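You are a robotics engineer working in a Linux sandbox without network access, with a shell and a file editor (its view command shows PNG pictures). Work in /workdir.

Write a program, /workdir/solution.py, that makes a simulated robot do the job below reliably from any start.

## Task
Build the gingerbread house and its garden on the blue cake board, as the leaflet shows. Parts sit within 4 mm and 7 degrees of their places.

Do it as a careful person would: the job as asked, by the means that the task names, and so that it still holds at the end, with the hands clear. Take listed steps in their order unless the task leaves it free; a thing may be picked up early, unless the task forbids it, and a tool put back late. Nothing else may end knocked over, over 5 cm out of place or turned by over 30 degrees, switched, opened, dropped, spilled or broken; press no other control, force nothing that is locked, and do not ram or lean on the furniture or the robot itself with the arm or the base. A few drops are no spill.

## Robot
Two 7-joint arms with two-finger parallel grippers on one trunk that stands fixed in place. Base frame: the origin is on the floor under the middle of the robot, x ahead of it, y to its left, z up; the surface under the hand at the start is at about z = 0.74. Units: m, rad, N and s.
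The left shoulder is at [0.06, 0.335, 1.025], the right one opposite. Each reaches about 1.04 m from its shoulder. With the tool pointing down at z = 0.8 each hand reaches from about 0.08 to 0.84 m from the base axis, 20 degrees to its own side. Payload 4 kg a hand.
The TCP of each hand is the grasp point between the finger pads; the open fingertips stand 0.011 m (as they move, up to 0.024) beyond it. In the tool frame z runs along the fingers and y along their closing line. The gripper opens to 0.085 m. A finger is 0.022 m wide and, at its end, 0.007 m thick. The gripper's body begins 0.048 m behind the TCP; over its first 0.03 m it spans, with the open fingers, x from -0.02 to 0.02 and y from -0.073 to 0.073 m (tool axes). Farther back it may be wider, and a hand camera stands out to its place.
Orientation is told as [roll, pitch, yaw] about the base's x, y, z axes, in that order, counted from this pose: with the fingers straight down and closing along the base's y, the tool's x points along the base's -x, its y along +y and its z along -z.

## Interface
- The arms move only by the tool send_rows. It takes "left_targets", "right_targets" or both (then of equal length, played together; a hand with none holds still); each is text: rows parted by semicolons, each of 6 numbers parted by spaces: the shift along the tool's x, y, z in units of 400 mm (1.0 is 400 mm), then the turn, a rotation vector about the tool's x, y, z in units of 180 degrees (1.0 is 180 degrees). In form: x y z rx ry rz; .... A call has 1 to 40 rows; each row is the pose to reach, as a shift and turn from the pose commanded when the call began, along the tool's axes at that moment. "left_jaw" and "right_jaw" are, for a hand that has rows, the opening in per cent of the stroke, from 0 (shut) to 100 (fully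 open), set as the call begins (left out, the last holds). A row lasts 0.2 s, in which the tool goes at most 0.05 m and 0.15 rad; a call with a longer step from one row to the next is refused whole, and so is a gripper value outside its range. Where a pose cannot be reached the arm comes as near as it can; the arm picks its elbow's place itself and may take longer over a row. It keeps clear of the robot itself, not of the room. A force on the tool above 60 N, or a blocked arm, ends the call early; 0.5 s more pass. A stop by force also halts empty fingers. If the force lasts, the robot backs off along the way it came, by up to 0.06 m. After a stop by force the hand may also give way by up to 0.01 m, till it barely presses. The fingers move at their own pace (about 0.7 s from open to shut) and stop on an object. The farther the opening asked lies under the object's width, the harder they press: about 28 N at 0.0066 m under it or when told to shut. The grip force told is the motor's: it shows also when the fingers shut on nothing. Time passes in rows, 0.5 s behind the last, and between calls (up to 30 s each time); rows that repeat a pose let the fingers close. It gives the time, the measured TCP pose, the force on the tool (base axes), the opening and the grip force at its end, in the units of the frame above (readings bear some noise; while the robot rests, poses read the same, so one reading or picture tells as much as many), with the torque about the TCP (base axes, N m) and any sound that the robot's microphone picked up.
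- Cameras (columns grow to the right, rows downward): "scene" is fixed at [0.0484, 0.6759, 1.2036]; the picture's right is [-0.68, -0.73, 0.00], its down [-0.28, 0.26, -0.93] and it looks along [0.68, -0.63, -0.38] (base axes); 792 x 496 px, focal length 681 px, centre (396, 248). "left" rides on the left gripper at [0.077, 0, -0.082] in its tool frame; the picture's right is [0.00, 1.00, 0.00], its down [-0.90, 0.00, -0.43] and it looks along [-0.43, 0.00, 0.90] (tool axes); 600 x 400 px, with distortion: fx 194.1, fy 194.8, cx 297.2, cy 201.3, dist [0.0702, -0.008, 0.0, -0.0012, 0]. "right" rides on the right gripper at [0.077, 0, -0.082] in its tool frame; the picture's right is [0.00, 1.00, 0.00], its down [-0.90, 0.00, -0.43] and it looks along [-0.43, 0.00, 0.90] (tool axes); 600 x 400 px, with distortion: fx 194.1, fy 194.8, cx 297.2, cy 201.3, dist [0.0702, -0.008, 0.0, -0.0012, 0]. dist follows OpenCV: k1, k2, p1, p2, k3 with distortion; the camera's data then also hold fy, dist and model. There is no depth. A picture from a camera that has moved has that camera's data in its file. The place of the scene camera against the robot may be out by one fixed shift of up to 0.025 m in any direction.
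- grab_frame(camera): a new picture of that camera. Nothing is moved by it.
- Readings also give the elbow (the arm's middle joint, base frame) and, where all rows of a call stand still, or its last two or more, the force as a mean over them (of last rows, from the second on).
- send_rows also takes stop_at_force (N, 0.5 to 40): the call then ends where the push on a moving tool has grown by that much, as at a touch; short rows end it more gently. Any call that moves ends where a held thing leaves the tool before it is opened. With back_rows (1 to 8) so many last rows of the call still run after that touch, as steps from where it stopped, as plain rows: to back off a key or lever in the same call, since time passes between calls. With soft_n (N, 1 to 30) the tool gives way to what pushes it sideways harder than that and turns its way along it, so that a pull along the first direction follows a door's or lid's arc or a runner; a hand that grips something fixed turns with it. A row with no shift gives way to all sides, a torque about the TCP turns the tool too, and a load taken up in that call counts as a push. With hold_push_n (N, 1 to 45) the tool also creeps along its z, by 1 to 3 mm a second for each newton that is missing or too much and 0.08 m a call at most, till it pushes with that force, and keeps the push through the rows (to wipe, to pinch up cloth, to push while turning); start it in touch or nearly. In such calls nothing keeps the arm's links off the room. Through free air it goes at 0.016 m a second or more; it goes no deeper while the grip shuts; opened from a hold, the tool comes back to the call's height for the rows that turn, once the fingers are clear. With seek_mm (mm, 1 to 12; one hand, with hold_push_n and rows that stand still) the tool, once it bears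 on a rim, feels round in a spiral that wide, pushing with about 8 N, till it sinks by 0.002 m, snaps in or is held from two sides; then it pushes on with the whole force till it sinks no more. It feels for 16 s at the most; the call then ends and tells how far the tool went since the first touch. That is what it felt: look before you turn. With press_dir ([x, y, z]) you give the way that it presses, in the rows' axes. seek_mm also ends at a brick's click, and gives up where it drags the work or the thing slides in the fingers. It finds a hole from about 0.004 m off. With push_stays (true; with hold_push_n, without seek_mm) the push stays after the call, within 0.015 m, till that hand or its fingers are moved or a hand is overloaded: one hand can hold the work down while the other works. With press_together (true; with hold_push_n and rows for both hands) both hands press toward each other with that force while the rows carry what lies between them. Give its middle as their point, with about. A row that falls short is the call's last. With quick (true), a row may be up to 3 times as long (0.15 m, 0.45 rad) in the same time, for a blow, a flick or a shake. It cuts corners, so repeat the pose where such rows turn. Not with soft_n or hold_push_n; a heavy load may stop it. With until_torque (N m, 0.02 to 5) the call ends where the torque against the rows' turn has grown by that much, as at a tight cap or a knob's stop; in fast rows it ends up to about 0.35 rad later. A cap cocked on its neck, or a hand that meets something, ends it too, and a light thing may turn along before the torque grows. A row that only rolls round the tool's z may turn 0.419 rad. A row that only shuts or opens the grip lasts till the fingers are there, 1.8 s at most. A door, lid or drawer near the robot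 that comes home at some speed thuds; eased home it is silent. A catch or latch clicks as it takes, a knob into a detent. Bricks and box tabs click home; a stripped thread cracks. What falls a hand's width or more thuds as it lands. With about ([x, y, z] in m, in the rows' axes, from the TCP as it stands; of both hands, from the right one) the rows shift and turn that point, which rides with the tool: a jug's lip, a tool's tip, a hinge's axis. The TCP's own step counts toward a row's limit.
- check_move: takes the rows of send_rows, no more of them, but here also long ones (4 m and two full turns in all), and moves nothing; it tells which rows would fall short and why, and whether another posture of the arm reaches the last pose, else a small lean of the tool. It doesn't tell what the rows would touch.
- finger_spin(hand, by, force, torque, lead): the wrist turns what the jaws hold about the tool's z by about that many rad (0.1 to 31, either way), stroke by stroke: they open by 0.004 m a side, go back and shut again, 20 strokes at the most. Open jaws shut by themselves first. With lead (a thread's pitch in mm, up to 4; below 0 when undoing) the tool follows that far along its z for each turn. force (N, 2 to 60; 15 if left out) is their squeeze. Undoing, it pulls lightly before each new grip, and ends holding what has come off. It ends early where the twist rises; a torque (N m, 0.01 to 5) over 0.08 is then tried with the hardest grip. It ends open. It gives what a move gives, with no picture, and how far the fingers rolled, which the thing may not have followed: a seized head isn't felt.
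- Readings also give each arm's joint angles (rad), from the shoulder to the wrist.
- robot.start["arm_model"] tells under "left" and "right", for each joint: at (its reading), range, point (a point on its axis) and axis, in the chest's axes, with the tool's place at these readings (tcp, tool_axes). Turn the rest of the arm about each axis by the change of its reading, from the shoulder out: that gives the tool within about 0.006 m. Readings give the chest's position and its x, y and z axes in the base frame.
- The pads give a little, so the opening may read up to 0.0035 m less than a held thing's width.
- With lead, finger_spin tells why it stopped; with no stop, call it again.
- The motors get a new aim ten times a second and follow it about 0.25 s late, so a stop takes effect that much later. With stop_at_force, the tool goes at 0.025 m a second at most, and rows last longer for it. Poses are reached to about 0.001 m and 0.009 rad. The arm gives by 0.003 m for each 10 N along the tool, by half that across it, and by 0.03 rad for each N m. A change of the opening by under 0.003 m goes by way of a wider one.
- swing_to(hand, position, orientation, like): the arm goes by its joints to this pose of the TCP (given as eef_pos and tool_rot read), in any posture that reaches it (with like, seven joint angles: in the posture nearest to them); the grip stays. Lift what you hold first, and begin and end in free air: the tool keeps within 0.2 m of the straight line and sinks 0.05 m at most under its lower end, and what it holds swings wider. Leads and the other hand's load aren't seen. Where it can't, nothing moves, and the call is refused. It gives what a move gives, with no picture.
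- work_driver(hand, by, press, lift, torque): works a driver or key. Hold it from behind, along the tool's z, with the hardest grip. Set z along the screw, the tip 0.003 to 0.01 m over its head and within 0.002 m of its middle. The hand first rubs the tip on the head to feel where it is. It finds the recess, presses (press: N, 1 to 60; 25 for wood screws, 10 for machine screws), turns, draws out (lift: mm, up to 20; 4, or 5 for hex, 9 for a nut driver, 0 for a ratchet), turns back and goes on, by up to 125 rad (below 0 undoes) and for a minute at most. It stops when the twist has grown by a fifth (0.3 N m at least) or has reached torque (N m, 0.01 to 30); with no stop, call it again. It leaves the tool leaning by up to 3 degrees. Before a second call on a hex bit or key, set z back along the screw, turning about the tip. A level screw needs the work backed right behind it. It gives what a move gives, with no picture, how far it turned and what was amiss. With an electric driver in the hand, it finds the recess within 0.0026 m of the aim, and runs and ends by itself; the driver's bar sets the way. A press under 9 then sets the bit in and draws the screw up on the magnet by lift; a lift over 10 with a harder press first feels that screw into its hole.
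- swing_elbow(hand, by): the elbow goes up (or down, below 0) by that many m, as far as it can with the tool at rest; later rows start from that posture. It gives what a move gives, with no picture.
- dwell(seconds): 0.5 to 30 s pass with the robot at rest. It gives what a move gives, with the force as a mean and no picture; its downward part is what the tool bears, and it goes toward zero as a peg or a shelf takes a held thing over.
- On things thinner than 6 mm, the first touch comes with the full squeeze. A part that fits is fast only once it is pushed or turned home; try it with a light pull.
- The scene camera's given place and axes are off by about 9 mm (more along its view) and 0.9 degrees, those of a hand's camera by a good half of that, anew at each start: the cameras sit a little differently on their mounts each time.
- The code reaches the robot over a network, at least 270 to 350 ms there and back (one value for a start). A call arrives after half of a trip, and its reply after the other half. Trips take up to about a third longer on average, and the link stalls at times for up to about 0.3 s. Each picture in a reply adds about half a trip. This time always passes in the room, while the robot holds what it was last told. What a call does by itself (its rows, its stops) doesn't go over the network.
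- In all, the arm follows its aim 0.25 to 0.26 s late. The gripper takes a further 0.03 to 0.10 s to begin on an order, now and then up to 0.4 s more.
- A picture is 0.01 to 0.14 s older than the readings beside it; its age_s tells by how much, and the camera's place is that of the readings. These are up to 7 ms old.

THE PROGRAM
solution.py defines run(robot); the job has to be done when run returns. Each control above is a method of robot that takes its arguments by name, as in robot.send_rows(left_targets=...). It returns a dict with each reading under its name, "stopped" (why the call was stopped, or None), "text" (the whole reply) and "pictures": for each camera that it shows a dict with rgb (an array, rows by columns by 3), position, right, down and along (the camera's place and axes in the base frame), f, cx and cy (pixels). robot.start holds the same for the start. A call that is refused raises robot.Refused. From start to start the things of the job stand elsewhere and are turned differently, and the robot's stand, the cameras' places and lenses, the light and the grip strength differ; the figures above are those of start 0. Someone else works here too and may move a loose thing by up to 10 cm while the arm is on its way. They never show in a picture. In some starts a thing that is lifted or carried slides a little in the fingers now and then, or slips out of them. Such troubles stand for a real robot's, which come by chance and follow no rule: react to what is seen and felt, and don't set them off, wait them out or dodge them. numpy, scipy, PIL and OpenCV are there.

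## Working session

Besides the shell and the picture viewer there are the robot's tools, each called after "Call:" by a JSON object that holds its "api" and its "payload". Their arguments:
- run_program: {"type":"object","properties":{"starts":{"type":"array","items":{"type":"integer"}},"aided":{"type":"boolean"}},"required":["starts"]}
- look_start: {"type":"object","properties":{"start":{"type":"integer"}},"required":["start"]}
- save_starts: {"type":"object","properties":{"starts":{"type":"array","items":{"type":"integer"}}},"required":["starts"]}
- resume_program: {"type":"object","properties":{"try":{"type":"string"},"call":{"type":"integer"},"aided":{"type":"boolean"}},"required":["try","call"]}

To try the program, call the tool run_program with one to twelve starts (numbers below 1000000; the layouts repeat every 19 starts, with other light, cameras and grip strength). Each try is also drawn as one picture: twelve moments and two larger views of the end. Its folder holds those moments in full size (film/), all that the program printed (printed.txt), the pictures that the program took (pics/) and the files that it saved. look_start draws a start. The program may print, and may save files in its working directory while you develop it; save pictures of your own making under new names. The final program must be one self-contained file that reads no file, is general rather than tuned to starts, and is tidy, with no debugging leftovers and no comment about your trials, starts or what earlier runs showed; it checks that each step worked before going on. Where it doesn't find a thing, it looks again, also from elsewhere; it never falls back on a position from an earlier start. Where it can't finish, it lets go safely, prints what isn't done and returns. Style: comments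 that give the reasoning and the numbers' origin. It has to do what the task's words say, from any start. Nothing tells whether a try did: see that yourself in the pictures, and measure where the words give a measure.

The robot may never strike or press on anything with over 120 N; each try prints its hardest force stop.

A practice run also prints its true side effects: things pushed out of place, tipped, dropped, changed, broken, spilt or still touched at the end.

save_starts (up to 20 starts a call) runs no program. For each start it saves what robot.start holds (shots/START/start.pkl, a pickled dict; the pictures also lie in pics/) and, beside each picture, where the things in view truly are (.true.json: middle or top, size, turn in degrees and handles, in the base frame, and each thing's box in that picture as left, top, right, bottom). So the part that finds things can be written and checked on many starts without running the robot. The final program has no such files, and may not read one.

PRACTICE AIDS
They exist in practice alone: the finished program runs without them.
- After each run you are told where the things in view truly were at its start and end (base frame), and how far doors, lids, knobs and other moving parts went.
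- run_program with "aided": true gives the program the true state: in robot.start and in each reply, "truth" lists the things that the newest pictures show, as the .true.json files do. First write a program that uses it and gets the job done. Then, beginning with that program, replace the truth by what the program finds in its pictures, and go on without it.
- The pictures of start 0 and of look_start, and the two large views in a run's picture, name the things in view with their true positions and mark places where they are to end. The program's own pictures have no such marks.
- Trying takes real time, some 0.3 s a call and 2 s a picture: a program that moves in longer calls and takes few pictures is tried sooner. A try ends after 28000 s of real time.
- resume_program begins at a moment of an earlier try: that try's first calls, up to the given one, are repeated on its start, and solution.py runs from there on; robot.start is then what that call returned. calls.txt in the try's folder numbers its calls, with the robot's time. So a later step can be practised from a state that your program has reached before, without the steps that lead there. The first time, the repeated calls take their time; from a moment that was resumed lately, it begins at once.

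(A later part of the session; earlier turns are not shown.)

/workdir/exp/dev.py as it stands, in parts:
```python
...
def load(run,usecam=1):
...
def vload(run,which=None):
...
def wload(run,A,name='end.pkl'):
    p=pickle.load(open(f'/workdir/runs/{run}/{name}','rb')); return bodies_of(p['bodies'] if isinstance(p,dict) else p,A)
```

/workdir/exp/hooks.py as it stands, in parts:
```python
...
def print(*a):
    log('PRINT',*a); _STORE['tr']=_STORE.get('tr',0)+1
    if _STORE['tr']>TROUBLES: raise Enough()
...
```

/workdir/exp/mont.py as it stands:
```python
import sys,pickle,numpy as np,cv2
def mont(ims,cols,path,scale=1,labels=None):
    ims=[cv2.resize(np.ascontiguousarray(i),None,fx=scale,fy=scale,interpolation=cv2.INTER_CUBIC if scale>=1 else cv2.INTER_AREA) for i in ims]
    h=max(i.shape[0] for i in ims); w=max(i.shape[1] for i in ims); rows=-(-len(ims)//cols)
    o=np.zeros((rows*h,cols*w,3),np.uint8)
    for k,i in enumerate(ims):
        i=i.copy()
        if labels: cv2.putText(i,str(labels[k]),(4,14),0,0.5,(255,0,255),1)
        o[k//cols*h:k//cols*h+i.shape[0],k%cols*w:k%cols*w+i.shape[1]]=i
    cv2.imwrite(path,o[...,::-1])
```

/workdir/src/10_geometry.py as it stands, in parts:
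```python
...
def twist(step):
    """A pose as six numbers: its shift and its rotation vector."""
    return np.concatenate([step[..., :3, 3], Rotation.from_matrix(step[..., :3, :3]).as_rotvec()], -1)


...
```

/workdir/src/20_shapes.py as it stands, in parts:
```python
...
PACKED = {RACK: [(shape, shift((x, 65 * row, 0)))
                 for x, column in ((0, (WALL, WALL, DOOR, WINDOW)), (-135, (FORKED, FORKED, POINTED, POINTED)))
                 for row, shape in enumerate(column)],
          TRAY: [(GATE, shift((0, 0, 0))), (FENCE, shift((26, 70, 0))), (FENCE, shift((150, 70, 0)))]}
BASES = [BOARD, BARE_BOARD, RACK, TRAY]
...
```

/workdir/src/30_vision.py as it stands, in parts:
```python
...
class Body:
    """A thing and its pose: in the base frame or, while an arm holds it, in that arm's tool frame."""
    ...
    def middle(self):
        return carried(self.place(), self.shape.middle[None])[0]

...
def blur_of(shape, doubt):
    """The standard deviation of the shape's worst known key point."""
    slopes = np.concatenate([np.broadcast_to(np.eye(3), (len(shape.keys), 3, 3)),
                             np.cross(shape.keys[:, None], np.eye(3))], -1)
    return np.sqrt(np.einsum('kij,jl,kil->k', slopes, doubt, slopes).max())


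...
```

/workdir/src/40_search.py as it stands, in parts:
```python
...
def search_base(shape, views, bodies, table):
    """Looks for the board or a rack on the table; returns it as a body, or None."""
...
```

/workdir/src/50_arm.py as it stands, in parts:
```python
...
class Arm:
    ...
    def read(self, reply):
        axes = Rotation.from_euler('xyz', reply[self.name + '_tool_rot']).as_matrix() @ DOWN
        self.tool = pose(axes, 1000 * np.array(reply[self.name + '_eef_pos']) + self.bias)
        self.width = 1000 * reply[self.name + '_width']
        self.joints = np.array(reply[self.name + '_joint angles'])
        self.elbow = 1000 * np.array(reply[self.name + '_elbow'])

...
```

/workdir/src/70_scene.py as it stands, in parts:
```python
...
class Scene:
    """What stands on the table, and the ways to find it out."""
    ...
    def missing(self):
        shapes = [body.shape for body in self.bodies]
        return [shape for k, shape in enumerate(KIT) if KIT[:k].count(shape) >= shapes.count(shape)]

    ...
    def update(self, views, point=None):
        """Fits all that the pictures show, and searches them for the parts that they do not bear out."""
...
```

```bash
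cd /workdir && cat src/80_job.py
```

```text
# ----------------------------------------------------------------------------------------- job

# The leaflet's steps, with each part's place on the board; within a step the order is free. The places
# follow from the beads and the parts' sizes: a roof panel lies on the gables' slopes, against their hooks.
STEPS = [[(WALL, shift((36 * side, 25, 0)) @ spin(90)) for side in (-1, 1)],
         [(DOOR, shift((0, -17, 0))), (WINDOW, shift((0, 67, 0)))],
         [(ROOF, shift((30.3 * side, 25, 72.7)) @ spin(45 * side, Y) @ spin(90, X)) for side in (-1, 1)],
         [(CHIMNEY, shift((0, 25, 92.9)))],
         [(FORKED, shift((108 * side, 30, 0))) for side in (-1, 1)],
         [(POINTED, shift((108 * side, 30, 0)) @ spin(90)) for side in (-1, 1)],
         [(LOLLIPOP, shift((80 * side, -35, 0))) for side in (-1, 1)],
         [(GATE, shift((0, -80, 0)))] + [(FENCE, shift((90 * side, -80, 0))) for side in (-1, 1)]]
HANDOVER = 3    # the cost of a handover, in the units of the grasps' costs


class Job(Scene):
    """Takes the parts to their places."""

    def __init__(self, robot):
        super().__init__(robot)
        self.fewest, self.failures = np.inf, 0      # the fewest open places so far, and the troubles since

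    def misfit(self, body, place):
        """How far a part is from a place on the board; 1 is the task's limit of 4 mm or 7 degrees."""
        errors = inv(self.board.pose @ place @ body.shape.alike) @ body.place()
        points = np.array([NONE, body.shape.middle])
        angles = np.degrees(norm(twist(errors)[:, 3:] * (1, 1, body.shape is not LOLLIPOP), axis=1))
        return np.maximum(norm(carried(errors, points) - points, axis=-1).max(1) / 4, angles / 7).min()

    def open_places(self):
        """For each step its places that have no part yet, the farthest first. A part once accepted has all the limit."""
        for body in self.parts():
            body.seat = next((place for step in STEPS for shape, place in step if shape is body.shape
                              and self.misfit(body, place) < (1.1 if body.seat is place else .9)), None)
        return [sorted([(shape, place) for shape, place in step if not any(body.seat is place for body in self.parts())],
                       key=lambda pair: -(self.board.pose @ pair[1])[0, 3]) for step in STEPS]

    def holder(self):
        return next((arm for arm in self.arms if arm.held), None)

    # Planning.

    def sites(self, shape, poses, but, wider=0):
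        return {arm: Site(arm, shape, poses, self.things(but), self.table, grasps(shape)[:2], wider) for arm in self.arms}

    def sources(self, body):
        """Where each arm can take a part. A standing plate may be leaned a little by the fingers, for more reach."""
        standing = body.shape not in (ROOF, CHIMNEY, LOLLIPOP) and body.pose[2, 2] > .99 and body.seat is None
        leans = np.array([0, -3, 3, -6, 6] if standing else [0])
        return self.sites(body.shape, body.pose @ spin(leans, X), body, 2 * body.shape.box[1, 2] * np.radians(abs(leans)))

    def choose(self, shape, sources, targets):
        """The cost, number and arm of the best grasp: one that serves at the place too, else one that allows a handover."""
        grips, widths, own = grasps(shape)

        def varied(size):
            return own + size * (1 + unit(grips[:, :3, 2] + grips[:, :3, 3] / 60) @ unit(RANDOM.normal(size=3)))

        costs = varied(min(self.failures, 3) / 2)       # what has failed is tried otherwise
        plans = [(*cheapest(costs, [source, targets[arm]]), arm) for arm, source in sources.items()]
        for size, (arm, source) in itertools.product((0, 1.5, 3, 3, 5), sources.items()):
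            if min(plan[0] for plan in plans) > HANDOVER + 2 + size and np.isfinite(source.least).any():
                cost, last = cheapest(varied(size), [targets[arm.other]])
                if cost < np.inf:
                    cost, first = cheapest(costs, [source, Meeting(shape, grips[last], widths[last])], 400)
                    plans.append((cost + HANDOVER + own[last] + targets[arm.other].cost(last), first, arm))
        if min(plan[0] for plan in plans) == np.inf:
            plans = [(*cheapest(costs + 30, [source]), arm) for arm, source in sources.items()]
        return min(plans, key=lambda plan: plan[0])

    def landing(self, arm, goals):
        """What it costs to put the held part at one of the poses as it now lies in the hand, which is best, and its lift."""
        site = Site(arm, arm.held.shape, goals, self.things(), self.table, (inv(arm.held.pose)[None], [arm.width]))
        return site.cost(0), site.best[0][1], site.lift

    def spots(self, count):
        """Random points on the table; it surely lies between the corners of the board and the racks."""
        corners = np.vstack([carried(body.pose, body.shape.keys) for body in self.bodies if body.shape in BASES])
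        a, b = RANDOM.choice(corners, (2, count))
        return (a + (b - a) * RANDOM.uniform(.1, .9, (count, 1))) * (1, 1, 0) + self.table * Z

    def stations(self, giver, grip, width):
        """Yields poses of the giver's tool at which the other hand can take over: low, and not above the board."""
        count, body, taker = 20000, giver.held, giver.other
        second = body.pose @ grip
        places = self.spots(count) + np.outer(RANDOM.uniform(70, 260, count), Z)
        turns = frame(RANDOM.normal(0, .35, (count, 3)) - Z, RANDOM.normal(size=(count, 3)), places)
        tools = turns @ inv(frame(Z + second[:3, 2], second[:3, 2], carried(body.pose, body.shape.middle[None])[0]))
        cost = sum(np.maximum(arm.strain(at), arm.strain(backed(at, 1.5))) for arm, at in ((giver, tools), (taker, tools @ second)))
        cost += (places[:, 2] - self.table) / 150 + ramp(norm((places - self.board.pose[:3, 3])[:, :2], axis=1), 200, 100)
        for tool in tools[np.argsort(cost)[:min(600, np.isfinite(cost).sum())]]:
            seconds = backed(tool @ second, [0, 1])
            rooms = giver.room(backed(tool, [0, 1]), self.things(), self.table, 2, seconds).min(0)
            if min(rooms[0], gap(gripper(opening(width)), seconds, self.things(), self.table, 2).min()) > 14 and rooms[2] > 40:
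                yield tool

    # Handling.

    def expect_slide(self, arm):
        """The pads keep a part from moving across them, but it may have slid or turned between them."""
        pads = inv(arm.held.pose) @ shift((0, 0, fingertip(arm.width) - 8))
        arm.held.doubt = seen_from(pads, spreads((4, 1, 4), (.06, .12, .06)))

    def take(self, arm, body, grip, width, wider=0, lean=np.eye(4)):
        """Shuts the hand on a part, looking on the way whether it is still there."""
        before, views = body.place(), []
        arm.jaws(opening(width + wider))
        for share in (2.5, 1):
            tool = arm.within(backed(before @ lean @ grip, share))
            if share == 1 or arm.strain(tool) < np.inf and arm.room(tool[None], self.things(), self.table)[0, 0] > 12:
                self.go(arm, tool)
                views = [arm.picture()]
                self.audit(views)
        body.doubt = body.doubt + seen_from(shift(body.shape.middle), spreads(1, .01))
        seen = measure(body, views, self.bodies) or credit(body, views, self.bodies)[0] > .2
        if not seen or body.shape.apart(body.place(), before) > 4:
            raise Trouble(f'the {body.shape.name} is not where the hand was to take it', body.middle())
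        tool = body.place() @ lean @ grip
        arm.settle(backed(tool))
        try:
            if arm.line(tool, 5, stop_at_force=7):
                raise Trouble(f'the hand met something on its way to the {body.shape.name}', body.middle())
            arm.settle(tool)
            arm.jaws(0)
            if not -4 < arm.width - width < 2.5:
                raise Trouble(f'the fingers shut to {arm.width:.1f} mm on the {body.shape.name}, not {width:.1f}', body.middle())
        except Trouble:
            arm.jaws(opening(width + wider))
            arm.line(backed(tool), 8)
            raise
        arm.held, body.arm, body.pose, body.seat = body, arm, inv(arm.tool) @ tool @ inv(grip), None
        self.expect_slide(arm)

    def let_go(self, arm):
        body, arm.held = arm.held, None
        if body.arm is arm:
            body.arm, body.pose = None, body.place()
        arm.jaws(opening(arm.width + 1))
        if arm.line(backed(arm.tool), 6):
            raise Trouble(f'the {arm.name} hand met something as it left the {body.shape.name}', body.middle())

    def pick(self, bodies, goals):
        """Takes up the one of these like parts that is easiest to bring to one of the goals."""
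        shape, plans = bodies[0].shape, []
        grips, widths, _ = grasps(shape)
        for body in bodies:
            if blur_of(shape, body.doubt) > 1.2:
                body.loosen(3, .06)
                self.inspect(self.nearer_arm(body.middle()), body, .8)
            sources = self.sources(body)
            cost, k, arm = self.choose(shape, sources, self.sites(shape, goals, body))
            plans.append((cost, k, arm, body, sources[arm]))
            if cost < 2:
                break
        cost, k, arm, body, site = min(plans, key=lambda plan: plan[0])
        if cost == np.inf:
            raise Trouble(f'no hand can take the {shape.name} where it lies', body.middle())
        twin = site.best[k][1]
        self.take(arm, body, grips[k], widths[k], site.wider[twin], inv(body.pose) @ site.poses[twin])
        if arm.line(shift(site.lift * Z) @ arm.tool, 6):
            raise Trouble(f'the {shape.name} does not come free')

    def hand_over(self, giver, grip, width):
        body, taker = giver.held, giver.other
        self.park(taker)
        for tool in itertools.islice(self.stations(giver, grip, width), 5):
            legs = giver.route(tool, self.things(), self.table)
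            if legs:
                break
        else:
            raise Trouble(f'there is no room to hand the {body.shape.name} over')
        giver.travel(legs)
        self.expect_slide(giver)
        self.inspect(taker, body, .7, [giver.picture()])
        tool = body.place() @ grip
        if Meeting(body.shape, inv(body.pose), giver.width).room(grip, width) > 1 and taker.strain(backed(tool, [0, 1])).max() < np.inf:
            self.take(taker, body, grip, width)
            self.let_go(giver)

    def put(self, arm, place, exact):
        """Holds the part over its place, measures it against the board, lowers it by touch and lets go if it sits."""
        body, eye = arm.held, arm.other

        def stops():
            cost, twin, lift = self.landing(arm, self.board.pose @ place @ body.shape.alike)
            if cost == np.inf:
                raise Trouble(f'the {body.shape.name} cannot be set down as it lies in the hand')
            tool = self.board.pose @ place @ body.shape.alike[twin] @ inv(body.pose)
            return np.array([shift(lift * Z) @ tool, tool, backed(tool)])

        busy = stops()
        if not len(self.clear(eye, eye.tool[None], self.table, busy)):
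            self.park(eye)
        self.go(arm, busy[0])
        self.expect_slide(arm)
        if exact or self.failures < 4:
            views = self.inspect(eye, body, .65, [arm.picture()], busy)
            self.audit(views)
            self.expect_slide(arm)
            if not self.follow(self.board, views, [body]):
                raise Trouble('the cake board is not where it was', self.board.middle())
        busy = above, tool, _ = stops()
        if norm(twist(inv(arm.tool) @ above)[3:]) > .3 or np.any(eye.room(eye.tool[None], [], self.table, 1, busy) < MARGINS / 2):
            return      # it has turned so far in the fingers that the hands must come anew
        arm.settle(above)
        self.lower(arm, tool, 1.5 if exact else 40)
        if exact:
            body.doubt = body.doubt + seen_from(shift(body.shape.middle), spreads(1.5, .04))
            views = [eye.picture(), arm.picture()]
            self.follow(self.board, views)
            if not measure(body, views, self.bodies) and credit(body, views, self.bodies)[0] < 0 or self.misfit(body, place) > .75:
                arm.line(above, 4)
                raise Trouble(f'the {body.shape.name} did not go home')
        self.let_go(arm)
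        body.loosen(1.2, .03)
        views = [eye.picture(), arm.picture()]
        self.follow(self.board, views)
        self.audit(views)
        if not measure(body, views, self.bodies) or blur_of(body.shape, body.doubt) > 1.5 or exact and self.misfit(body, place) > .6:
            self.park(eye)
            body.loosen(1.5, .04)
            self.inspect(arm, body, .7, views)
        if exact and self.misfit(body, place) > .9:
            raise Trouble(f'the {body.shape.name} does not sit', body.middle())

    def lower(self, arm, tool, beyond):
        """Lowers the held part to where the tool is at this pose, or so many mm beyond, till it touches.

        The hand settles where the part is about to enter. The last 3 mm go so slowly that the arm's lag adds only 4 N.
        """
        entry = headroom(arm.held.shape, tool @ arm.held.pose, self.things(), self.table, 2.5)
        for height, step, force in ((entry, 4, 7), (3, 2.5, 7), (-beyond, 1, 4)):
            if height <= entry and arm.line(shift(height * Z) @ tool, step, stop_at_force=force):
                return
            if height == entry:
                arm.settle(shift(height * Z) @ tool)

    def bring(self, bodies, place, exact=True):
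        """The next move in bringing one of these like parts to a place: picking up, handing over or putting down."""
        shape, arm = bodies[0].shape, self.holder()
        goals = self.board.pose @ place @ shape.alike
        if not arm:
            return self.pick(bodies, goals)
        direct = self.landing(arm, goals)[0]
        if direct > 2 * HANDOVER + 1:
            meeting = Meeting(shape, inv(arm.held.pose), arm.width)
            cost, k, _ = self.choose(shape, {arm.other: meeting}, self.sites(shape, goals, arm.held))
            if cost + HANDOVER < direct:
                return self.hand_over(arm, meeting.grips[k], meeting.widths[k])
        self.put(arm, place, exact)

    def aside(self, body):
        """A free place beside the board where a part can rest, if it is held then as it lies in the hand."""
        shape, count = body.shape, 400
        tilts = {ROOF: [90], LOLLIPOP: [79]}.get(shape, [0, 0, 90])
        poses = spin(RANDOM.uniform(0, 360, count)) @ spin(RANDOM.choice(tilts, count), X)
        poses = shift(self.spots(count) - np.outer(carried(poses, shape.skin)[..., 2].min(1), Z)) @ poses
        poses = poses[gap(shape, poses, self.things(body), every=3) >= 15]
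        poses = poses[np.argsort([gap(gripper(40), frame(-Z, X, at[:3, 3] + 30 * Z)[None], self.things(body), every=9)[0] < 15
                                  for at in poses], kind='stable')][:25]
        if not len(poses):
            raise Trouble(f'there is no room to put the {shape.name} aside')
        costs = [self.landing(body.arm, at @ shape.alike)[0] if body.arm else 0 for at in poses] - 2 * poses[:, 2, 2]
        return inv(self.board.pose) @ poses[np.argmin(costs)]

    def blocker(self, shape, at, but):
        """The part that must go first so that a shape can sink to this pose or rise from it; None if there is none."""
        column = shift(np.outer(np.arange(2, 100, 4), Z)) @ at
        for body in sorted(self.parts(), key=lambda body: -body.middle()[2]):
            loose = body.seat is None
            there = body.pose if loose else self.board.pose @ body.seat
            if body not in but and gap(shape, column, [(body.shape, there)]).min() < (0 if loose else -2.5):
                return self.blocker(body.shape, there, [*but, body]) or body
        return None

    def advance(self):
        """Makes the next move; returns False when all parts sit."""
        places = sum(self.open_places(), [])
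        if len(places) < self.fewest:
            self.fewest, self.failures = len(places), 0
        if not places:
            return False
        (shape, place), arm = places[0], self.holder()
        strays = [body for body in self.parts() if body.seat is None and self.over(self.board, self.board.pose, body.middle(), 10)]
        likes = [arm.held] if arm else [body for body in strays if body.shape is shape][:1]
        likes = likes or [body for body in self.parts() if body.shape is shape and body.seat is None]
        if not likes:
            raise Trouble(f'no {shape.name} is in sight', self.board.middle())
        obstacle = self.blocker(shape, self.board.pose @ place, likes)
        if not arm:
            obstacle = (self.blocker(shape, likes[0].pose, likes[:1]) or obstacle
                        or next((body for body in strays if body.shape is not shape), None))
        if arm and (obstacle or arm.held.shape is not shape):
            self.bring(likes, self.aside(arm.held), exact=False)
        elif obstacle:
            self.bring([obstacle], self.aside(obstacle), exact=False)
        else:
            self.bring(likes, place)
        return True

    def recover(self, trouble):
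        """Finds out how things stand after a trouble."""
        for arm in self.arms:
            if arm.held:
                body, arm.held = arm.held, None
                arm.jaws(0)     # so that the fingers have had time to shut, if they are empty
                if arm.width > 3:
                    arm.held = body
                else:
                    self.bodies.remove(body)
            else:
                arm.unwind(self.home(arm))
        if trouble.point is not None or self.missing():
            self.recount(self.board.middle() if trouble.point is None else trouble.point)

    def build(self):
        """Goes on till a last look shows all parts seated, or till too much has failed in a row."""
        trouble, checked = None, False
        for _ in range(200):
            try:
                if not self.known:
                    self.explore()
                elif trouble:
                    self.recover(trouble)
                trouble = None
                if self.advance():
                    checked = False
                elif checked:
                    return
                else:
                    self.recount(self.board.middle())
                    checked = True
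            except Trouble as error:
                print(f'Trouble: {error}.')
                trouble, self.failures = error, self.failures + 1
                if self.failures > 10:
                    return

    def finish(self):
        for arm in self.arms:
            self.park(arm)


def run(robot):
    job = Job(robot)
    job.build()
    job.finish()
```

```bash
cd /workdir && cat exp/hooks.py exp/dry.py exp/dev.py exp/ed.py exp/lg.sh exp/s4.py build.py
```

```text
# ---- practice hooks
import time, pickle, os, traceback, resource, functools
np.set_printoptions(suppress=True,linewidth=220,precision=2)
_F=None; _T0=time.time(); _N=[0,0,0.]; _STORE={}
def log(*a):
    global _F
    _F=_F or open('log.txt','w')
    _F.write('[%d r%.0f c%.0f s%.0f] '%(_N[0],time.time()-_T0,time.process_time(),_N[2])+' '.join(map(str,a))+'\n'); _F.flush()
class Enough(Exception): pass
def print(*a):
    log('PRINT',*a); _STORE['tr']=_STORE.get('tr',0)+1
    if _STORE['tr']>TROUBLES: raise Enough()
TROUBLES,MINUTES=10,62
def ps(m): return '%s z%s x%s'%(m[:3,3].round(1),m[:3,2],m[:3,0])
def tw(m): return (twist(m)*np.repeat((1,57.3),3)).round(1)
def _chk(h,k):
    j=_STORE['job']; a=j.arms[h=='right']; P=a.tool@untwist(np.array([x.split() for x in k[h+'_targets'].split(';')],float)*np.repeat((400,np.pi),3))
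    log('ROOM',a.room(P,j.things(),j.table).round().T.tolist(),'elbow off',[norm(x.elbow-x.bones(x.tool)[0]).round() for x in j.arms],a.joints)
    pickle.dump((h,P,[(x.tool,x.joints,x.elbow) for x in j.arms]),open('chk%d.pkl'%_N[0],'wb'))
class Spy:
    def __init__(s,r): s.r=r; s.start=r.start; s.Refused=r.Refused
    def __getattr__(s,n):
        def f(**k):
            if time.time()-_T0>60*MINUTES: raise Enough()
            r=getattr(s.r,n)(**k); _N[0]+=1; _N[2]=r.get('time',_N[2])
            h=k.get('hand') or k.get('camera') or ('left' if 'left_targets' in k else 'right')
            if n=='grab_frame': _STORE['truth']=r.get('truth')
            elif n=='check_move':
                if str(r.get(h+' hand would fall short')).startswith('row'): log('CHECK',r['text']); _chk(h,k)
            else:
                snd=[l for l in r['text'].split('\n') if 'sound' in l.lower() or 'thud' in l]
                log('   .',n,h,str(k.get(h+'_targets','')).count(';')+1,{a:round(float(b),2) for a,b in k.items() if 'targets' not in a and a!='hand'} or '',np.array(r[h+'_eef_pos'])*1000,'q',np.array(r[h+'_joint angles']),'F',r[h+'_ft_force'],'w',r[h+'_width'],(r['stopped'] or '')[-150:],snd or '')
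            return r
        return f
_pic=Arm.picture
def _picture(s):
    v=_pic(s); v.n=_N[1]; _N[1]+=1
    pickle.dump(dict(arm=s.name,tools={a.name:t for a,t in v.tools.items()},widths={a.name:a.width for a in v.tools},rgb=v.rgb,mounts={a.name:a.mount.pose for a in v.tools},white=np.nanmedian(s.whites,axis=0),truth=_STORE.get('truth'),
        bodies=snap()),open('v%03d.pkl'%v.n,'wb'))
    log('  pic',v.n,s.name); return v
Arm.picture=_picture
def snap():
    j=_STORE['job']; return [(b.shape.name,b.pose,b.arm and b.arm.name,b.shape.box) for b in j.bodies]
def save_state():
    j=_STORE['job']
    pickle.dump(dict(bodies=snap(),doubts=[b.doubt for b in j.bodies],table=j.table,mounts={a.name:a.mount.pose for a in j.arms},whites={a.name:a.whites for a in j.arms},bias={a.name:a.bias for a in j.arms},n=list(_N),lens=_STORE['lens']),open('state%04d.pkl'%_N[0],'wb'))
def begin(robot,cls,state=None):
    r=Spy(robot)
    if state:
        p=pickle.load(open(state,'rb')); r.start=dict(r.start); r.start['pictures']=p['lens']; r.start.setdefault('chest position',[0,0,1.025]); _N[:]=p['n']
    j=_STORE['job']=cls(r); _STORE['lens']={h:{k:(v if k!='rgb' else np.zeros((400,600,0))) for k,v in r.start['pictures'][h].items()} for h in('left','right')}
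    pickle.dump(_STORE['lens'],open('lens.pkl','wb'))
    if state:
        A={a.name:a for a in j.arms}; named={s.name:s for s in PARTS+[BOARD,RACK,TRAY]}
        for h,a in A.items(): a.mount.pose=p['mounts'][h]; a.whites=p['whites'][h]; a.bias=p['bias'][h]; a.read(r.start)
        for (name,at,arm,box),d in zip(p['bodies'],p['doubts']):
            b=leaflet(at,box[1,1]) if name=='leaflet' else Body(named[name],at,d)
            if arm: b.arm=A[arm]; A[arm].held=b
            j.bodies.append(b)
        j.board=j.bodies[0]; j.table=p['table']; j.known=True
    return j
def finish():
    j=_STORE['job']
    log('SEATS',[(b.shape.name[:6],round(float(j.misfit(b,b.seat)),2)) for b in j.parts() if b.seat is not None])
    log('END; open',[s.name for s,_ in sum(j.open_places(),[])],'memory MB',resource.getrusage(0).ru_maxrss//1024); pickle.dump(dict(bodies=snap(),table=j.table,mounts={a.name:a.mount.pose for a in j.arms}),open('end.pkl','wb'))
def wrap(cls,name,show=lambda a,r:'',before=None):
    f=getattr(cls,name) if cls else globals()[name]
    def g(*a,**k):
        t=time.process_time()
        if before: before(a)
        r=f(*a,**k)
        m=show(a,r)
        if m is not None: log(name,*(m if isinstance(m,tuple) else (m,)),'(%.1fs)'%(time.process_time()-t))
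        return r
    setattr(cls,name,g) if cls else globals().__setitem__(name,g)
wrap(None,'search',lambda a,r:(a[0].name,r and ps(r.pose)))
wrap(None,'search_base',lambda a,r:(a[0].name,r and ps(r.pose)))
wrap(None,'find_leaflet',lambda a,r:(len(a[0]),r and (ps(r.pose),r.shape.box[1,1])))
wrap(Scene,'calibrate',lambda a,r:(r,ps(a[0].board.pose),[twist(inv(MOUNT)@x.mount.pose)*np.repeat((1,1000),3) for x in a[0].arms]))
wrap(Arm,'route',lambda a,r:None if r else (a[0].name,'NONE',ps(a[1])))
wrap(None,'fit',lambda a,r:_STORE.__setitem__('fit',r))
wrap(None,'measure',lambda a,r:(a[0].shape.name,r,[v.n for v in a[1]],'moved',tw(inv(_STORE['was'])@a[0].pose),'blur %.2f'%blur_of(a[0].shape,a[0].doubt),'fit %d %.2f'%_STORE['fit'][0],'credit %.2f %d'%credit(a[0],a[1],a[2])),lambda a:_STORE.__setitem__('was',a[0].pose))
wrap(Scene,'follow',lambda a,r:(a[1].shape.name,r,[v.n for v in a[2]],'moved',tw(inv(_STORE['was'])@a[1].pose),np.array(_STORE['fit']).ravel()),lambda a:_STORE.__setitem__('was',a[1].pose))
def _aud(a):
    c=[(credit(b,a[1],a[0].bodies),b.shape.name) for b in a[0].parts()]; c=[(n,round(float(x),2),int(y)) for (x,y),n in c if x<.15 and y>100]
    if c: log('audit',[v.n for v in a[1]],c)
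wrap(Scene,'audit',lambda a,r:None,_aud)
wrap(Job,'choose',lambda a,r:(a[1].name,'%.1f'%r[0],r[2].name))
wrap(Job,'take',lambda a,r:('got %.1f'%a[1].width),lambda a:log('TAKE',a[1].name,a[2].shape.name,'w%.1f'%a[4],'at',a[3][:3,3].round(),'z',a[3][:3,2],'y',a[3][:3,1].round(1),'lean %.0f'%np.degrees(np.arccos(-(a[2].place()@a[3])[2,2])),'wider',a[5:6],'HANDOVER' if a[2].arm else '',a[2].middle().round()))
def _mis(a):
    j=a[0]; b=a[1].held
    if b.arm is a[1]:
        pl=min((p for st in STEPS for s,p in st if s is b.shape),key=lambda p:j.misfit(b,p)); _STORE['put']=b,pl; log('RELEASE',b.shape.name,_err(j,b,pl))
def _err(j,b,pl):
    e=inv(j.board.pose@pl@b.shape.alike)@b.place(); e=e[np.argmin(norm(twist(e)[:,3:],axis=1))]; return '%.2f %s'%(j.misfit(b,pl),tw(e))
wrap(Job,'let_go',lambda a,r:None,_mis)
wrap(Job,'put',lambda a,r:None if a[1].held or not a[3] else ('SITS',_STORE['put'][0].shape.name,_err(a[0],*_STORE['put'])),lambda a:log('PUT',a[1].name,a[1].held.shape.name,a[2][:3,3]))
wrap(Job,'advance',lambda a,r:None,lambda a:(a[0].arms[0].call('dwell',seconds=.5) if os.environ.get('X') else None,save_state()))
wrap(Scene,'recount',lambda a,r:'done',lambda a:log('RECOUNT',a[1].round()))
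def run(robot,state=None):
    j=begin(robot,Job,state)
    try:
        j.build(); j.finish()
    except Exception: log(traceback.format_exc())
    finish()
"""kinematic dry run, vision stubbed"""
exec(open('exp/dev.py').read())
from lay import things
import resource,traceback
class Dry(FakeRobot):
    class Refused(Exception): pass
    def __init__(s,lens): super().__init__(lens); s.rows=0; s.calls=0; s.pics=0
def dry_call(a,control,**k):
    a.robot.calls+=1
    if control=='send_rows':
        r=np.array([x.split() for x in k[a.name+'_targets'].split(';')],float)*np.repeat((400,np.pi),3); a.robot.rows+=len(r)
        a.tool=a.tool@untwist(r[-1]); a.joints[6]=a.posture(a.tool)[3]; a.elbow=a.bones(a.tool)[0]
        if a.name+'_jaw' in k: a.width=k[a.name+'_jaw']*.85 or a.want
    return False
Arm.call=dry_call; Arm.lift_elbow=lambda a:None
Dry.check_move=lambda s,**k:{}
def dpic(a): a.robot.pics+=1; return a.view(a.tool)
Arm.picture=dpic
def measure(b,views,bodies):
    for v in views:
        P,O,K=v.outline(b,bodies,2); S=v.slopes(b,P,O)[2]
        b.doubt=inv(inv(b.doubt)+weighed(S,np.full(len(K),1/PIXEL**2),K)@S)
    return True
credit=lambda *a:(1,1000)
Scene.audit=lambda s,v:None; Scene.follow=lambda s,*a:True; Scene.recount=lambda s,*a:None
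_take=Job.take
def take(s,arm,body,grip,width,*a):
    arm.want=width; T=body.place()@grip
    print('   take',arm.name,body.shape.name,'w%.0f'%width,'at',grip[:3,3].round(),'z',grip[:3,2].round(2),'y',grip[:3,1].round(1),'lean %.0f'%np.degrees(np.arccos(-T[2,2])),'wider',a and round(a[0]),'HANDOVER %s'%T[:3,3].round() if body.arm else '',flush=True)
    _take(s,arm,body,grip,width,*a)
Job.take=take
_ch=Job.choose
def ch(s,*a):
    t=time.time(); r=_ch(s,*a); VERB and print('      choose %.1f %s %.1fs'%(r[0],r[2].name,time.time()-t)); return r
Job.choose=ch
_let=Job.let_go
def let(s,arm):
    b=arm.held
    if b.arm is arm: print('   put',b.shape.name,'lean %.0f'%np.degrees(np.arccos(-arm.tool[2,2])),'blur %.2f'%blur_of(b.shape,b.doubt),'cost %.1f'%s.landing(arm,b.place()[None])[0],'t%.0f'%time.process_time(),flush=True)
    _let(s,arm)
Job.let_go=let
def world(n):
    T=things(n); J=Job(Dry(pickle.load(open('runs/009_start0/lens.pkl','rb'))))
    for a in J.arms: a.joints=a.joints.astype(float); a.tool=J.home(a); a.elbow=a.bones(a.tool)[0]; a.joints[6]=a.posture(a.tool)[3]
    b=[t for t in T if 'board' in t['name']][0]; J.board=Body(BOARD,shift((b['centre'][0]*1000,b['centre'][1]*1000,752))@spin(b['yaw']))
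    x=max(carried(J.board.pose,BOARD.keys)[:,0].max()+40,900)
    J.bodies=[J.board,leaflet(shift((x,J.board.pose[1,3],740)),227)]
    d=[t for t in T if 'door' in t['name']][0]; f=sorted([t for t in T if 'fence' in t['name']],key=lambda t:-t['centre'][1]); g=[t for t in T if 'gate' in t['name']]
    R=shift(np.r_[np.array(d['centre'][:2])*1000,748])@spin(d['yaw'])@shift((0,-130,0))
    Tr=shift(np.r_[np.array(g[0]['centre'][:2])*1000,748])@spin(g[0]['yaw']) if g else shift(np.r_[np.array(f[0]['centre'][:2])*1000,748])@spin(f[0]['yaw'])@shift((-26,-70,0))
    for sh,at in((RACK,R),(TRAY,Tr)): J.bodies+=[Body(sh,at)]+[Body(s,at@p,spreads(.3,.003)) for s,p in PACKED[sh]]
    roofs=[t for t in T if 'roof' in t['name']]
    for t in roofs: J.bodies.append(Body(ROOF,shift(np.r_[np.array(t['centre'][:2])*1000,761.6])@spin(t['yaw'])@spin(90,X),spreads(.3,.003)))
    for t in [t for t in T if 'lolli' in t['name']]: J.bodies.append(Body(LOLLIPOP,shift(np.array(t['centre'])*1000+Z*1.5)@spin(RANDOM.uniform(0,360))@spin(79,X)@shift((0,0,-32)),spreads(.3,.003)))
    c=[t for t in T if 'chim' in t['name']]; p=np.array(c[0]['centre'][:2])*1000 if c else carried(Tr,np.array([[270,100,0.]]))[0,:2]
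    J.bodies.append(Body(CHIMNEY,shift((*p,740))@spin(RANDOM.uniform(0,360)) if n%2 else shift((*p,753))@spin(RANDOM.uniform(0,360))@spin(90,X)@shift((0,0,-23)),spreads(.3,.003)))
    return J
VERB=0
if __name__=='__main__':
  VERB=int(os.environ.get('V',0))
  for n in map(int,sys.argv[1:]):
    J=world(n); print('== layout',n,'missing',[s.name for s in J.missing()]); 
    for sh in J.missing(): STEPS[:]=[[p for p in st if p[0] is not sh] for st in STEPS]
    for k in range(90):
        try:
            if not J.advance(): break
        except Trouble as e:
            print('   TROUBLE',e); J.failures+=1
            if J.failures>3: break
    print('== done',n,not sum(J.open_places(),[]),'calls',J.arms[0].robot.calls,'rows',J.arms[0].robot.rows,'pics',J.arms[0].robot.pics,'cpu %.0f'%time.process_time(),'MB',resource.getrusage(0).ru_maxrss//1024)
"""offline helpers: loads src/*.py into this namespace"""
import glob,pickle,sys,time,os
for f in sorted(glob.glob('/workdir/src/*.py')): exec(compile(open(f).read(),f,'exec'))
sys.path.insert(0,'/workdir/exp')
from mont import mont
np.set_printoptions(suppress=True,linewidth=200,precision=2)
class FakeArm:
    def __init__(s,name,lens): s.name=name; s.lens=lens; s.whites=[]; s.mount=Body(None,MOUNT,spreads((6,6,9),.012)); s.side=1 if name=='left' else -1
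def tool_of(l,h): return pose(Rotation.from_euler('xyz',l[h+'_tool_rot']).as_matrix()@np.diag([-1,1,-1]),np.array(l[h+'_eef_pos'])*1000)
def load(run,usecam=1):
    L=pickle.load(open(f'/workdir/runs/{run}/log.pkl','rb'))
    A={h:FakeArm(h,L['start']['pictures'][h]) for h in('left','right')}
    V=[]
    for l in L['log']:
        if l['cam']=='scene': continue
        p=l['reply']['pictures'][l['cam']]; tools={A[h]:tool_of(l['last'],h) for h in A}
        c=pose(np.array([p['right'],p['down'],p['along']]).T,np.array(p['position'])*1000)@inv(MOUNT)
        if usecam==1: tools[A[l['cam']]]=c
        if usecam==2: tools[A[l['cam']]][:3,:3]=c[:3,:3]
        v=View(A[l['cam']],tools,{A[h]:l['last'][h+'_width']*1000 for h in A},p['rgb']); v.arm.whites.append(white_of(v.rgb)); v.tag=l['tag']; v.given=c; V.append(v)
    return A,V,L['start']['truth']
def draw(v,movers,bodies=(),scale=3,crop=True,reach=2,pad=15):
    im=cv2.resize(v.rgb,None,fx=scale,fy=scale,interpolation=cv2.INTER_CUBIC); allp=[]
    for b in movers:
        P,O,K=v.outline(b,list({*bodies,*movers}))
        if not len(P): continue
        px,w,_,_=v.slopes(b,P,O); off,cl=v.offsets(px,w,K,reach); allp.append(px)
        for p,o,c,wi in zip(px,off,cl,w):
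            q=tuple(np.round((p+.5)*scale-.5).astype(int).tolist())
            cv2.circle(im,q,1,(0,255,0) if c>.3 and abs(o)<1 else (0,255,255) if c>.3 else (255,0,255),-1)
    if crop and allp:
        a=np.vstack(allp); lo=np.maximum(a.min(0)-pad,0).astype(int)*scale; hi=(a.max(0)+pad).astype(int)*scale; im=im[lo[1]:hi[1],lo[0]:hi[0]]
    return im
def fitto(im,w,h):
    s=min(w/im.shape[1],h/im.shape[0]); return cv2.resize(im,None,fx=s,fy=s,interpolation=cv2.INTER_AREA if s<1 else cv2.INTER_CUBIC)
def ortho(v,at,ur,vr,res,step=10):
    U,W=np.meshgrid(np.arange(*ur,res),np.arange(vr[1],vr[0],-res))
    uv=v.pixels(carried(inv(v.camera)@at,np.stack([U,W,0*U],-1)))[0].astype(np.float32)
    im=cv2.remap(v.rgb,uv[...,0],uv[...,1],cv2.INTER_CUBIC)
    for a in range(-(-ur[0]//step)*step,ur[1],step):
        x=round((a-ur[0])/res)
        if a%(2*step)==0: cv2.putText(im,str(a),(x-10,10),0,.35,(0,0,255),1)
        for b in range(-(-vr[0]//step)*step,vr[1],step):
            y=round((vr[1]-b)/res); cv2.circle(im,(x,y),1,(255,0,255) if (a%50 or b%50) else (0,255,0),-1)
    for b in range(-(-vr[0]//(2*step))*2*step,vr[1],2*step): cv2.putText(im,str(b),(0,round((vr[1]-b)/res)+4),0,.35,(0,0,255),1)
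    return im
def tpose(t): return shift(np.array(t['centre'])*1000)@spin(t['yaw'])
def cal(run):
    A,V,T=load(run); bp,M=pickle.load(open('/workdir/tmp/cal.pkl','rb'))[run,1]
    for h in A: A[h].mount.pose=M[h]
    return A,V,T,Body(BOARD,bp)
def resid(v,b,bodies=(),reach=2):
    P,O,K=v.outline(b,list({*bodies,b}))
    if not len(P): return np.zeros((0,9))
    px,w,J,_=v.slopes(b,P,O); off,cl=v.offsets(px,w,K,reach); sc=norm(J[:,:3],axis=1)
    return np.c_[P,O,K,off/sc,sc][(cl>.3)&(np.abs(off)<1.6)]
SH={'gingerbread wall':WALL,'gingerbread door gable':DOOR,'gingerbread window gable':WINDOW,'forked tree half':FORKED,'pointed tree half':POINTED,'gingerbread fence':FENCE,'gingerbread gate':GATE}
def plates(T): return [Body(SH[t['name']],tpose(t)@shift((0,0,-SH[t['name']].box[1,2]/2)),spreads(3,.03)) for t in T if t['name'] in SH]
def racks(T):
    w=sorted([t for t in T if t['name']=='gingerbread wall'],key=lambda t:t['centre'][0])[0]; g=[t for t in T if 'gate' in t['name']][0]
    return [Body(RACK,tpose(w)@shift((0,0,-28))),Body(TRAY,tpose(g)@shift((0,0,-22.5)))]
NAMED={s.name:s for s in PARTS+[BOARD,RACK,TRAY]}
class FakeRobot:
    def __init__(s,lens):
        s.start={'pictures':lens,'chest position':[0,0,1.025]}
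        for h,sd in(('left',1),('right',-1)):
            s.start.update({h+'_tool_rot':[0,0,0],h+'_eef_pos':[.4,.47*sd,1.],h+'_width':.085,h+'_joint angles':[0]*7,h+'_elbow':[0,0,0]})
def bodies_of(snap,A):
    out=[]
    for name,at,arm,box in snap:
        if name=='leaflet': b=leaflet(at,box[1,1])
        elif name in NAMED: b=Body(NAMED[name],at,spreads(3,.03))
        else: continue
        b.arm=A.get(arm); out.append(b)
    return out
def vload(run,which=None):
    d=glob.glob(f'/workdir/runs/{run}')[0]; R=FakeRobot(pickle.load(open(d+'/lens.pkl','rb')))
    A={h:Arm(R,h) for h in('left','right')}; A['left'].other=A['right']; A['right'].other=A['left']
    F=sorted(glob.glob(d+'/v[0-9]*.pkl')); V={}
    last=pickle.load(open(F[-1],'rb')); mounts=pickle.load(open(d+'/end.pkl','rb'))['mounts'] if os.path.exists(d+'/end.pkl') else last['mounts']
    for h in A: A[h].mount.pose=mounts[h]
    for f in F:
        n=int(os.path.basename(f)[1:-4])
        if which is not None and n not in which: continue
        p=pickle.load(open(f,'rb')); v=View(A[p['arm']],{A[h]:t for h,t in p['tools'].items()},{A[h]:w for h,w in p['widths'].items()},p['rgb'])
        v.arm.whites.append(p['white']); v.n=n; v.truth=p['truth']; v.bodies=bodies_of(p['bodies'],A); V[n]=v
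    return A,V
def wload(run,A,name='end.pkl'):
    p=pickle.load(open(f'/workdir/runs/{run}/{name}','rb')); return bodies_of(p['bodies'] if isinstance(p,dict) else p,A)
def sub(f,a,b,n=1):
    f=[g for g in __import__('glob').glob('/workdir/src/*.py') if f in g][0] if '/' not in f else f
    s=open(f).read(); assert s.count(a)>=1,(f,a); open(f,'w').write(s.replace(a,b) if n==0 else s.replace(a,b,n))
def between(f,a,b,new):
    f=[g for g in __import__('glob').glob('/workdir/src/*.py') if f in g][0] if '/' not in f else f
    s=open(f).read(); i=s.index(a); j=s.index(b,i+1) if b else len(s); open(f,'w').write(s[:i]+new+s[j:])
#!/bin/bash
# lg.sh run [pattern]
grep -v -E '^\[[^]]*\]    \. |\]   pic ' /workdir/runs/$1/log.txt | grep -E "${2:-.}" | sed -e 's/np\.float64//g; s/np\.True_/T/g; s/np\.False_/F/g; s/  */ /g; s/\[ /[/g' | cut -c1-${W:-190}
exec(open('exp/dev.py').read())
A,V=vload('009_start0'); B=wload('009_start0',A); V=list(V.values())
S=Scene(A['left'].robot); S.arms=A['left'],A['right']; S.bodies=B; S.board=B[0]; S.table=739.1
P=[b.pose for b in B]; t=time.time()
S.update(V); print(time.time()-t,[s.name for s in S.missing()])
for b,p in zip(B,P): print(b.shape.name,twist(inv(p)@b.pose)*np.repeat((1,57),3),'%.2f'%blur_of(b.shape,b.doubt))
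print(S.bodies[-1].pose)
import glob,sys
s=''.join(open(f).read() for f in sorted(glob.glob('/workdir/src/*.py')))
for f in sys.argv[1:]: s+='\n\n'+open(f).read()
compile(s,'solution.py','exec'); open('/workdir/solution.py','w').write(s); print(len(s.splitlines()),'lines')
```

```bash
cd /workdir && export OMP_NUM_THREADS=1 OPENBLAS_NUM_THREADS=1 && cat > exp/s8.py <<'E'
exec(open('exp/dev.py').read())
run=sys.argv[1]; N=int(sys.argv[2])
A,V=vload(run,range(N)); V=list(V.values())
p=pickle.load(open(f'runs/{run}/end.pkl','rb')); B=wload(run,A)
S=Scene(A['left'].robot); S.arms=A['left'],A['right']; S.table=p['table']
S.bodies=B[:2]; S.board=B[0]; t=time.time()
for rack, packed in PACKED.items():
    found = search_base(rack, V, S.bodies, S.table)
    if found: S.bodies += [found] + [Body(shape, found.pose @ at) for shape, at in packed]
print('bases',time.time()-t,[b.shape.name for b in S.bodies if b.shape in BASES])
P={b:b.pose for b in S.bodies}
S.update(V); print(time.time()-t,'missing',[s.name for s in S.missing()])
for b in S.bodies: print(b.shape.name,twist(inv(P[b])@b.pose)*np.repeat((1,57),3) if b in P else ('new',b.middle()),'%.2f'%blur_of(b.shape,b.doubt))
E
(python exp/s8.py 010_start1 22 > tmp/a.txt 2>&1 &) ; python exp/s8.py 010_start4 22 > tmp/b.txt 2>&1; sleep 8; cat tmp/a.txt tmp/b.txt
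```

```text
Traceback (most recent call last):
  File "/workdir/exp/s8.py", line 6, in <module>
    S.bodies=B[:2]; S.board=B[0]; t=time.time()
                            ~^^^
IndexError: list index out of range
bases 30.803217887878418 ['cake board', 'rack', 'tray']
84.18408989906311 missing []
cake board [ 0.4   0.46  0.21 -0.01  0.07  0.08] 0.36
leaflet [ 0.  0.  0.  0.  0. -0.] 30.27
rack [-0.05 -0.47 -0.16  0.03 -0.01 -0.01] 0.65
wall [-0.69 -0.6  -0.57 -0.97 -0.14  0.05] 1.00
wall [-0.48 -0.19 -1.11 -0.05 -0.02 -0.1 ] 0.98
door gable [-0.55  0.12 -1.01 -0.07  0.39 -0.05] 0.95
window gable [-0.57 -0.45 -0.08 -0.76  0.05  0.02] 0.92
forked tree half [-1.11 -1.97 -0.53 -2.07  0.33  0.12] 1.16
forked tree half [-0.88  0.05 -0.18  0.04  0.32 -0.03] 1.14
pointed tree half [-0.54  0.41  1.37  0.1  -0.1  -0.39] 0.98
pointed tree half [-0.27 -0.66  1.15 -0.62 -0.23 -0.02] 0.98
tray [-0.05 -0.01  0.01  0.02  0.   -0.01] 0.62
gate [ 0.5   0.1  -0.57 -0.36  0.6   0.73] 1.01
fence [ 0.68  0.55 -0.17  0.34  0.03 -0.03] 0.78
fence [ 0.46 -0.36  0.25 -0.81  0.01  0.06] 0.94
roof panel ('new', array([ 583.87, -263.2 ,  768.62])) 0.60
lollipop ('new', array([ 510.66, -546.85,  749.73])) 0.99
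roof panel ('new', array([ 674.38, -454.05,  763.63])) 0.65
lollipop ('new', array([ 379.21, -137.11,  749.55])) 0.96
chimney ('new', array([ 393.99, -531.41,  763.04])) 1.14
```

View /workdir/start0/pics/000_scene.png

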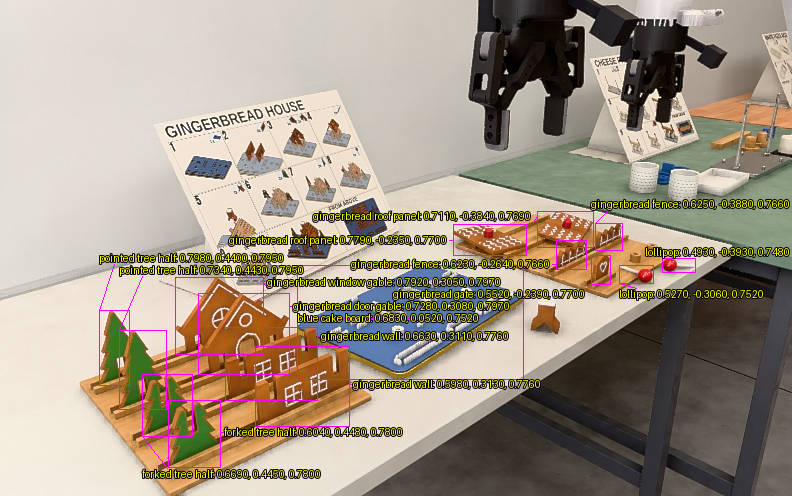

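```bash
cd /workdir && export OMP_NUM_THREADS=1 OPENBLAS_NUM_THREADS=1 && exp/lg.sh 010_start1 'calibrate|search_base|find_leaf' | head -8; python - <<'E'
import pickle,glob
for f in sorted(glob.glob('/workdir/runs/010_start1/v0[2]*.pkl')):
    p=pickle.load(open(f,'rb')); print(f[-8:],p['arm'],[b[0][:5] for b in p['bodies']])
E
```

```text
[62 r90 c6 s77] search_base cake board [596.9 122.1 749.8] z[0. -0. 1.] x[0.18 0.98 0. ] (4.4s)
[122 r175 c10 s163] calibrate True [594.8 117.4 753. ] z[-0. 0. 1.] x[0.18 0.98 0. ] [array([-1.5 , 8.14, 0.01, -1.78, -0.58, 9.24]), array([3.69, -0.27, -5.49, -1.01, -4.62, -7.26])] (3.3s)
[122 r179 c14 s163] find_leaflet 9 ('[751.9 150.6 740.5] z[0. 0. 1.] x[1. 0.07 0. ]', (218.78172722717946)) (3.3s)
[122 r201 c25 s163] search_base rack [465.2 388.9 748.4] z[-0. 0. 1.] x[-0.01 -1. 0. ] (11.8s)
[122 r219 c34 s163] search_base tray [435.4 -163.7 748.8] z[-0. -0. 1.] x[0.15 -0.99 -0. ] (8.7s)
[408 r1193 c358 s808] search_base cake board [595.2 117.5 753.1] z[0. -0. 1.] x[0.18 0.98 0. ] (3.6s)
[465 r1273 c362 s890] calibrate True [594.8 117.5 752.8] z[-0. 0. 1.] x[0.18 0.98 -0. ] [array([-1.5 , 8.43, 0.49, -0.08, -0.53, 8.31]), array([3.23, -0.46, -5.36, -1.31, -2.74, -8.69])] (2.
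[465 r1276 c366 s890] find_leaflet 9 ('[752.1 150.8 740.3] z[0. 0. 1.] x[1. 0.07 0. ]', (215.0)) (3.2s)
v020.pkl left ['leafl']
v021.pkl left ['leafl']
v022.pkl left ['cake ', 'leafl', 'rack', 'wall', 'wall', 'door ', 'windo', 'forke', 'point', 'point', 'tray', 'gate', 'fence', 'fence', 'roof ', 'lolli', 'roof ', 'lolli', 'chimn']
v023.pkl left ['cake ', 'leafl', 'rack', 'wall', 'wall', 'door ', 'windo', 'forke', 'point', 'point', 'tray', 'gate', 'fence', 'fence', 'roof ', 'lolli', 'roof ', 'lolli', 'chimn']
v024.pkl left ['cake ', 'leafl', 'rack', 'wall', 'wall', 'door ', 'windo', 'forke', 'point', 'point', 'tray', 'gate', 'fence', 'fence', 'roof ', 'lolli', 'roof ', 'lolli', 'chimn']
v025.pkl left ['cake ', 'leafl', 'rack', 'wall', 'wall', 'door ', 'windo', 'forke', 'point', 'point', 'tray', 'gate', 'fence', 'fence', 'roof ', 'lolli', 'roof ', 'lolli', 'chimn']
v026.pkl left ['cake ', 'leafl', 'rack', 'wall', 'wall', 'door ', 'windo', 'forke', 'point', 'point', 'tray', 'gate', 'fence', 'fence', 'roof ', 'lolli', 'roof ', 'lolli', 'chimn']
v027.pkl left ['cake ', 'leafl', 'rack', 'wall', 'wall', 'door ', 'windo', 'forke', 'point', 'point', 'tray', 'gate', 'fence', 'fence', 'roof ', 'lolli', 'roof ', 'lolli', 'chimn']
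v028.pkl left ['cake ', 'leafl', 'rack', 'wall', 'wall', 'door ', 'windo', 'forke', 'point', 'point', 'tray', 'gate', 'fence', 'fence', 'roof ', 'lolli', 'roof ', 'lolli', 'chimn']
v029.pkl right ['cake ', 'leafl', 'rack', 'wall', 'wall', 'door ', 'windo', 'forke', 'point', 'point', 'tray', 'gate', 'fence', 'fence', 'roof ', 'lolli', 'roof ', 'lolli', 'chimn']
```

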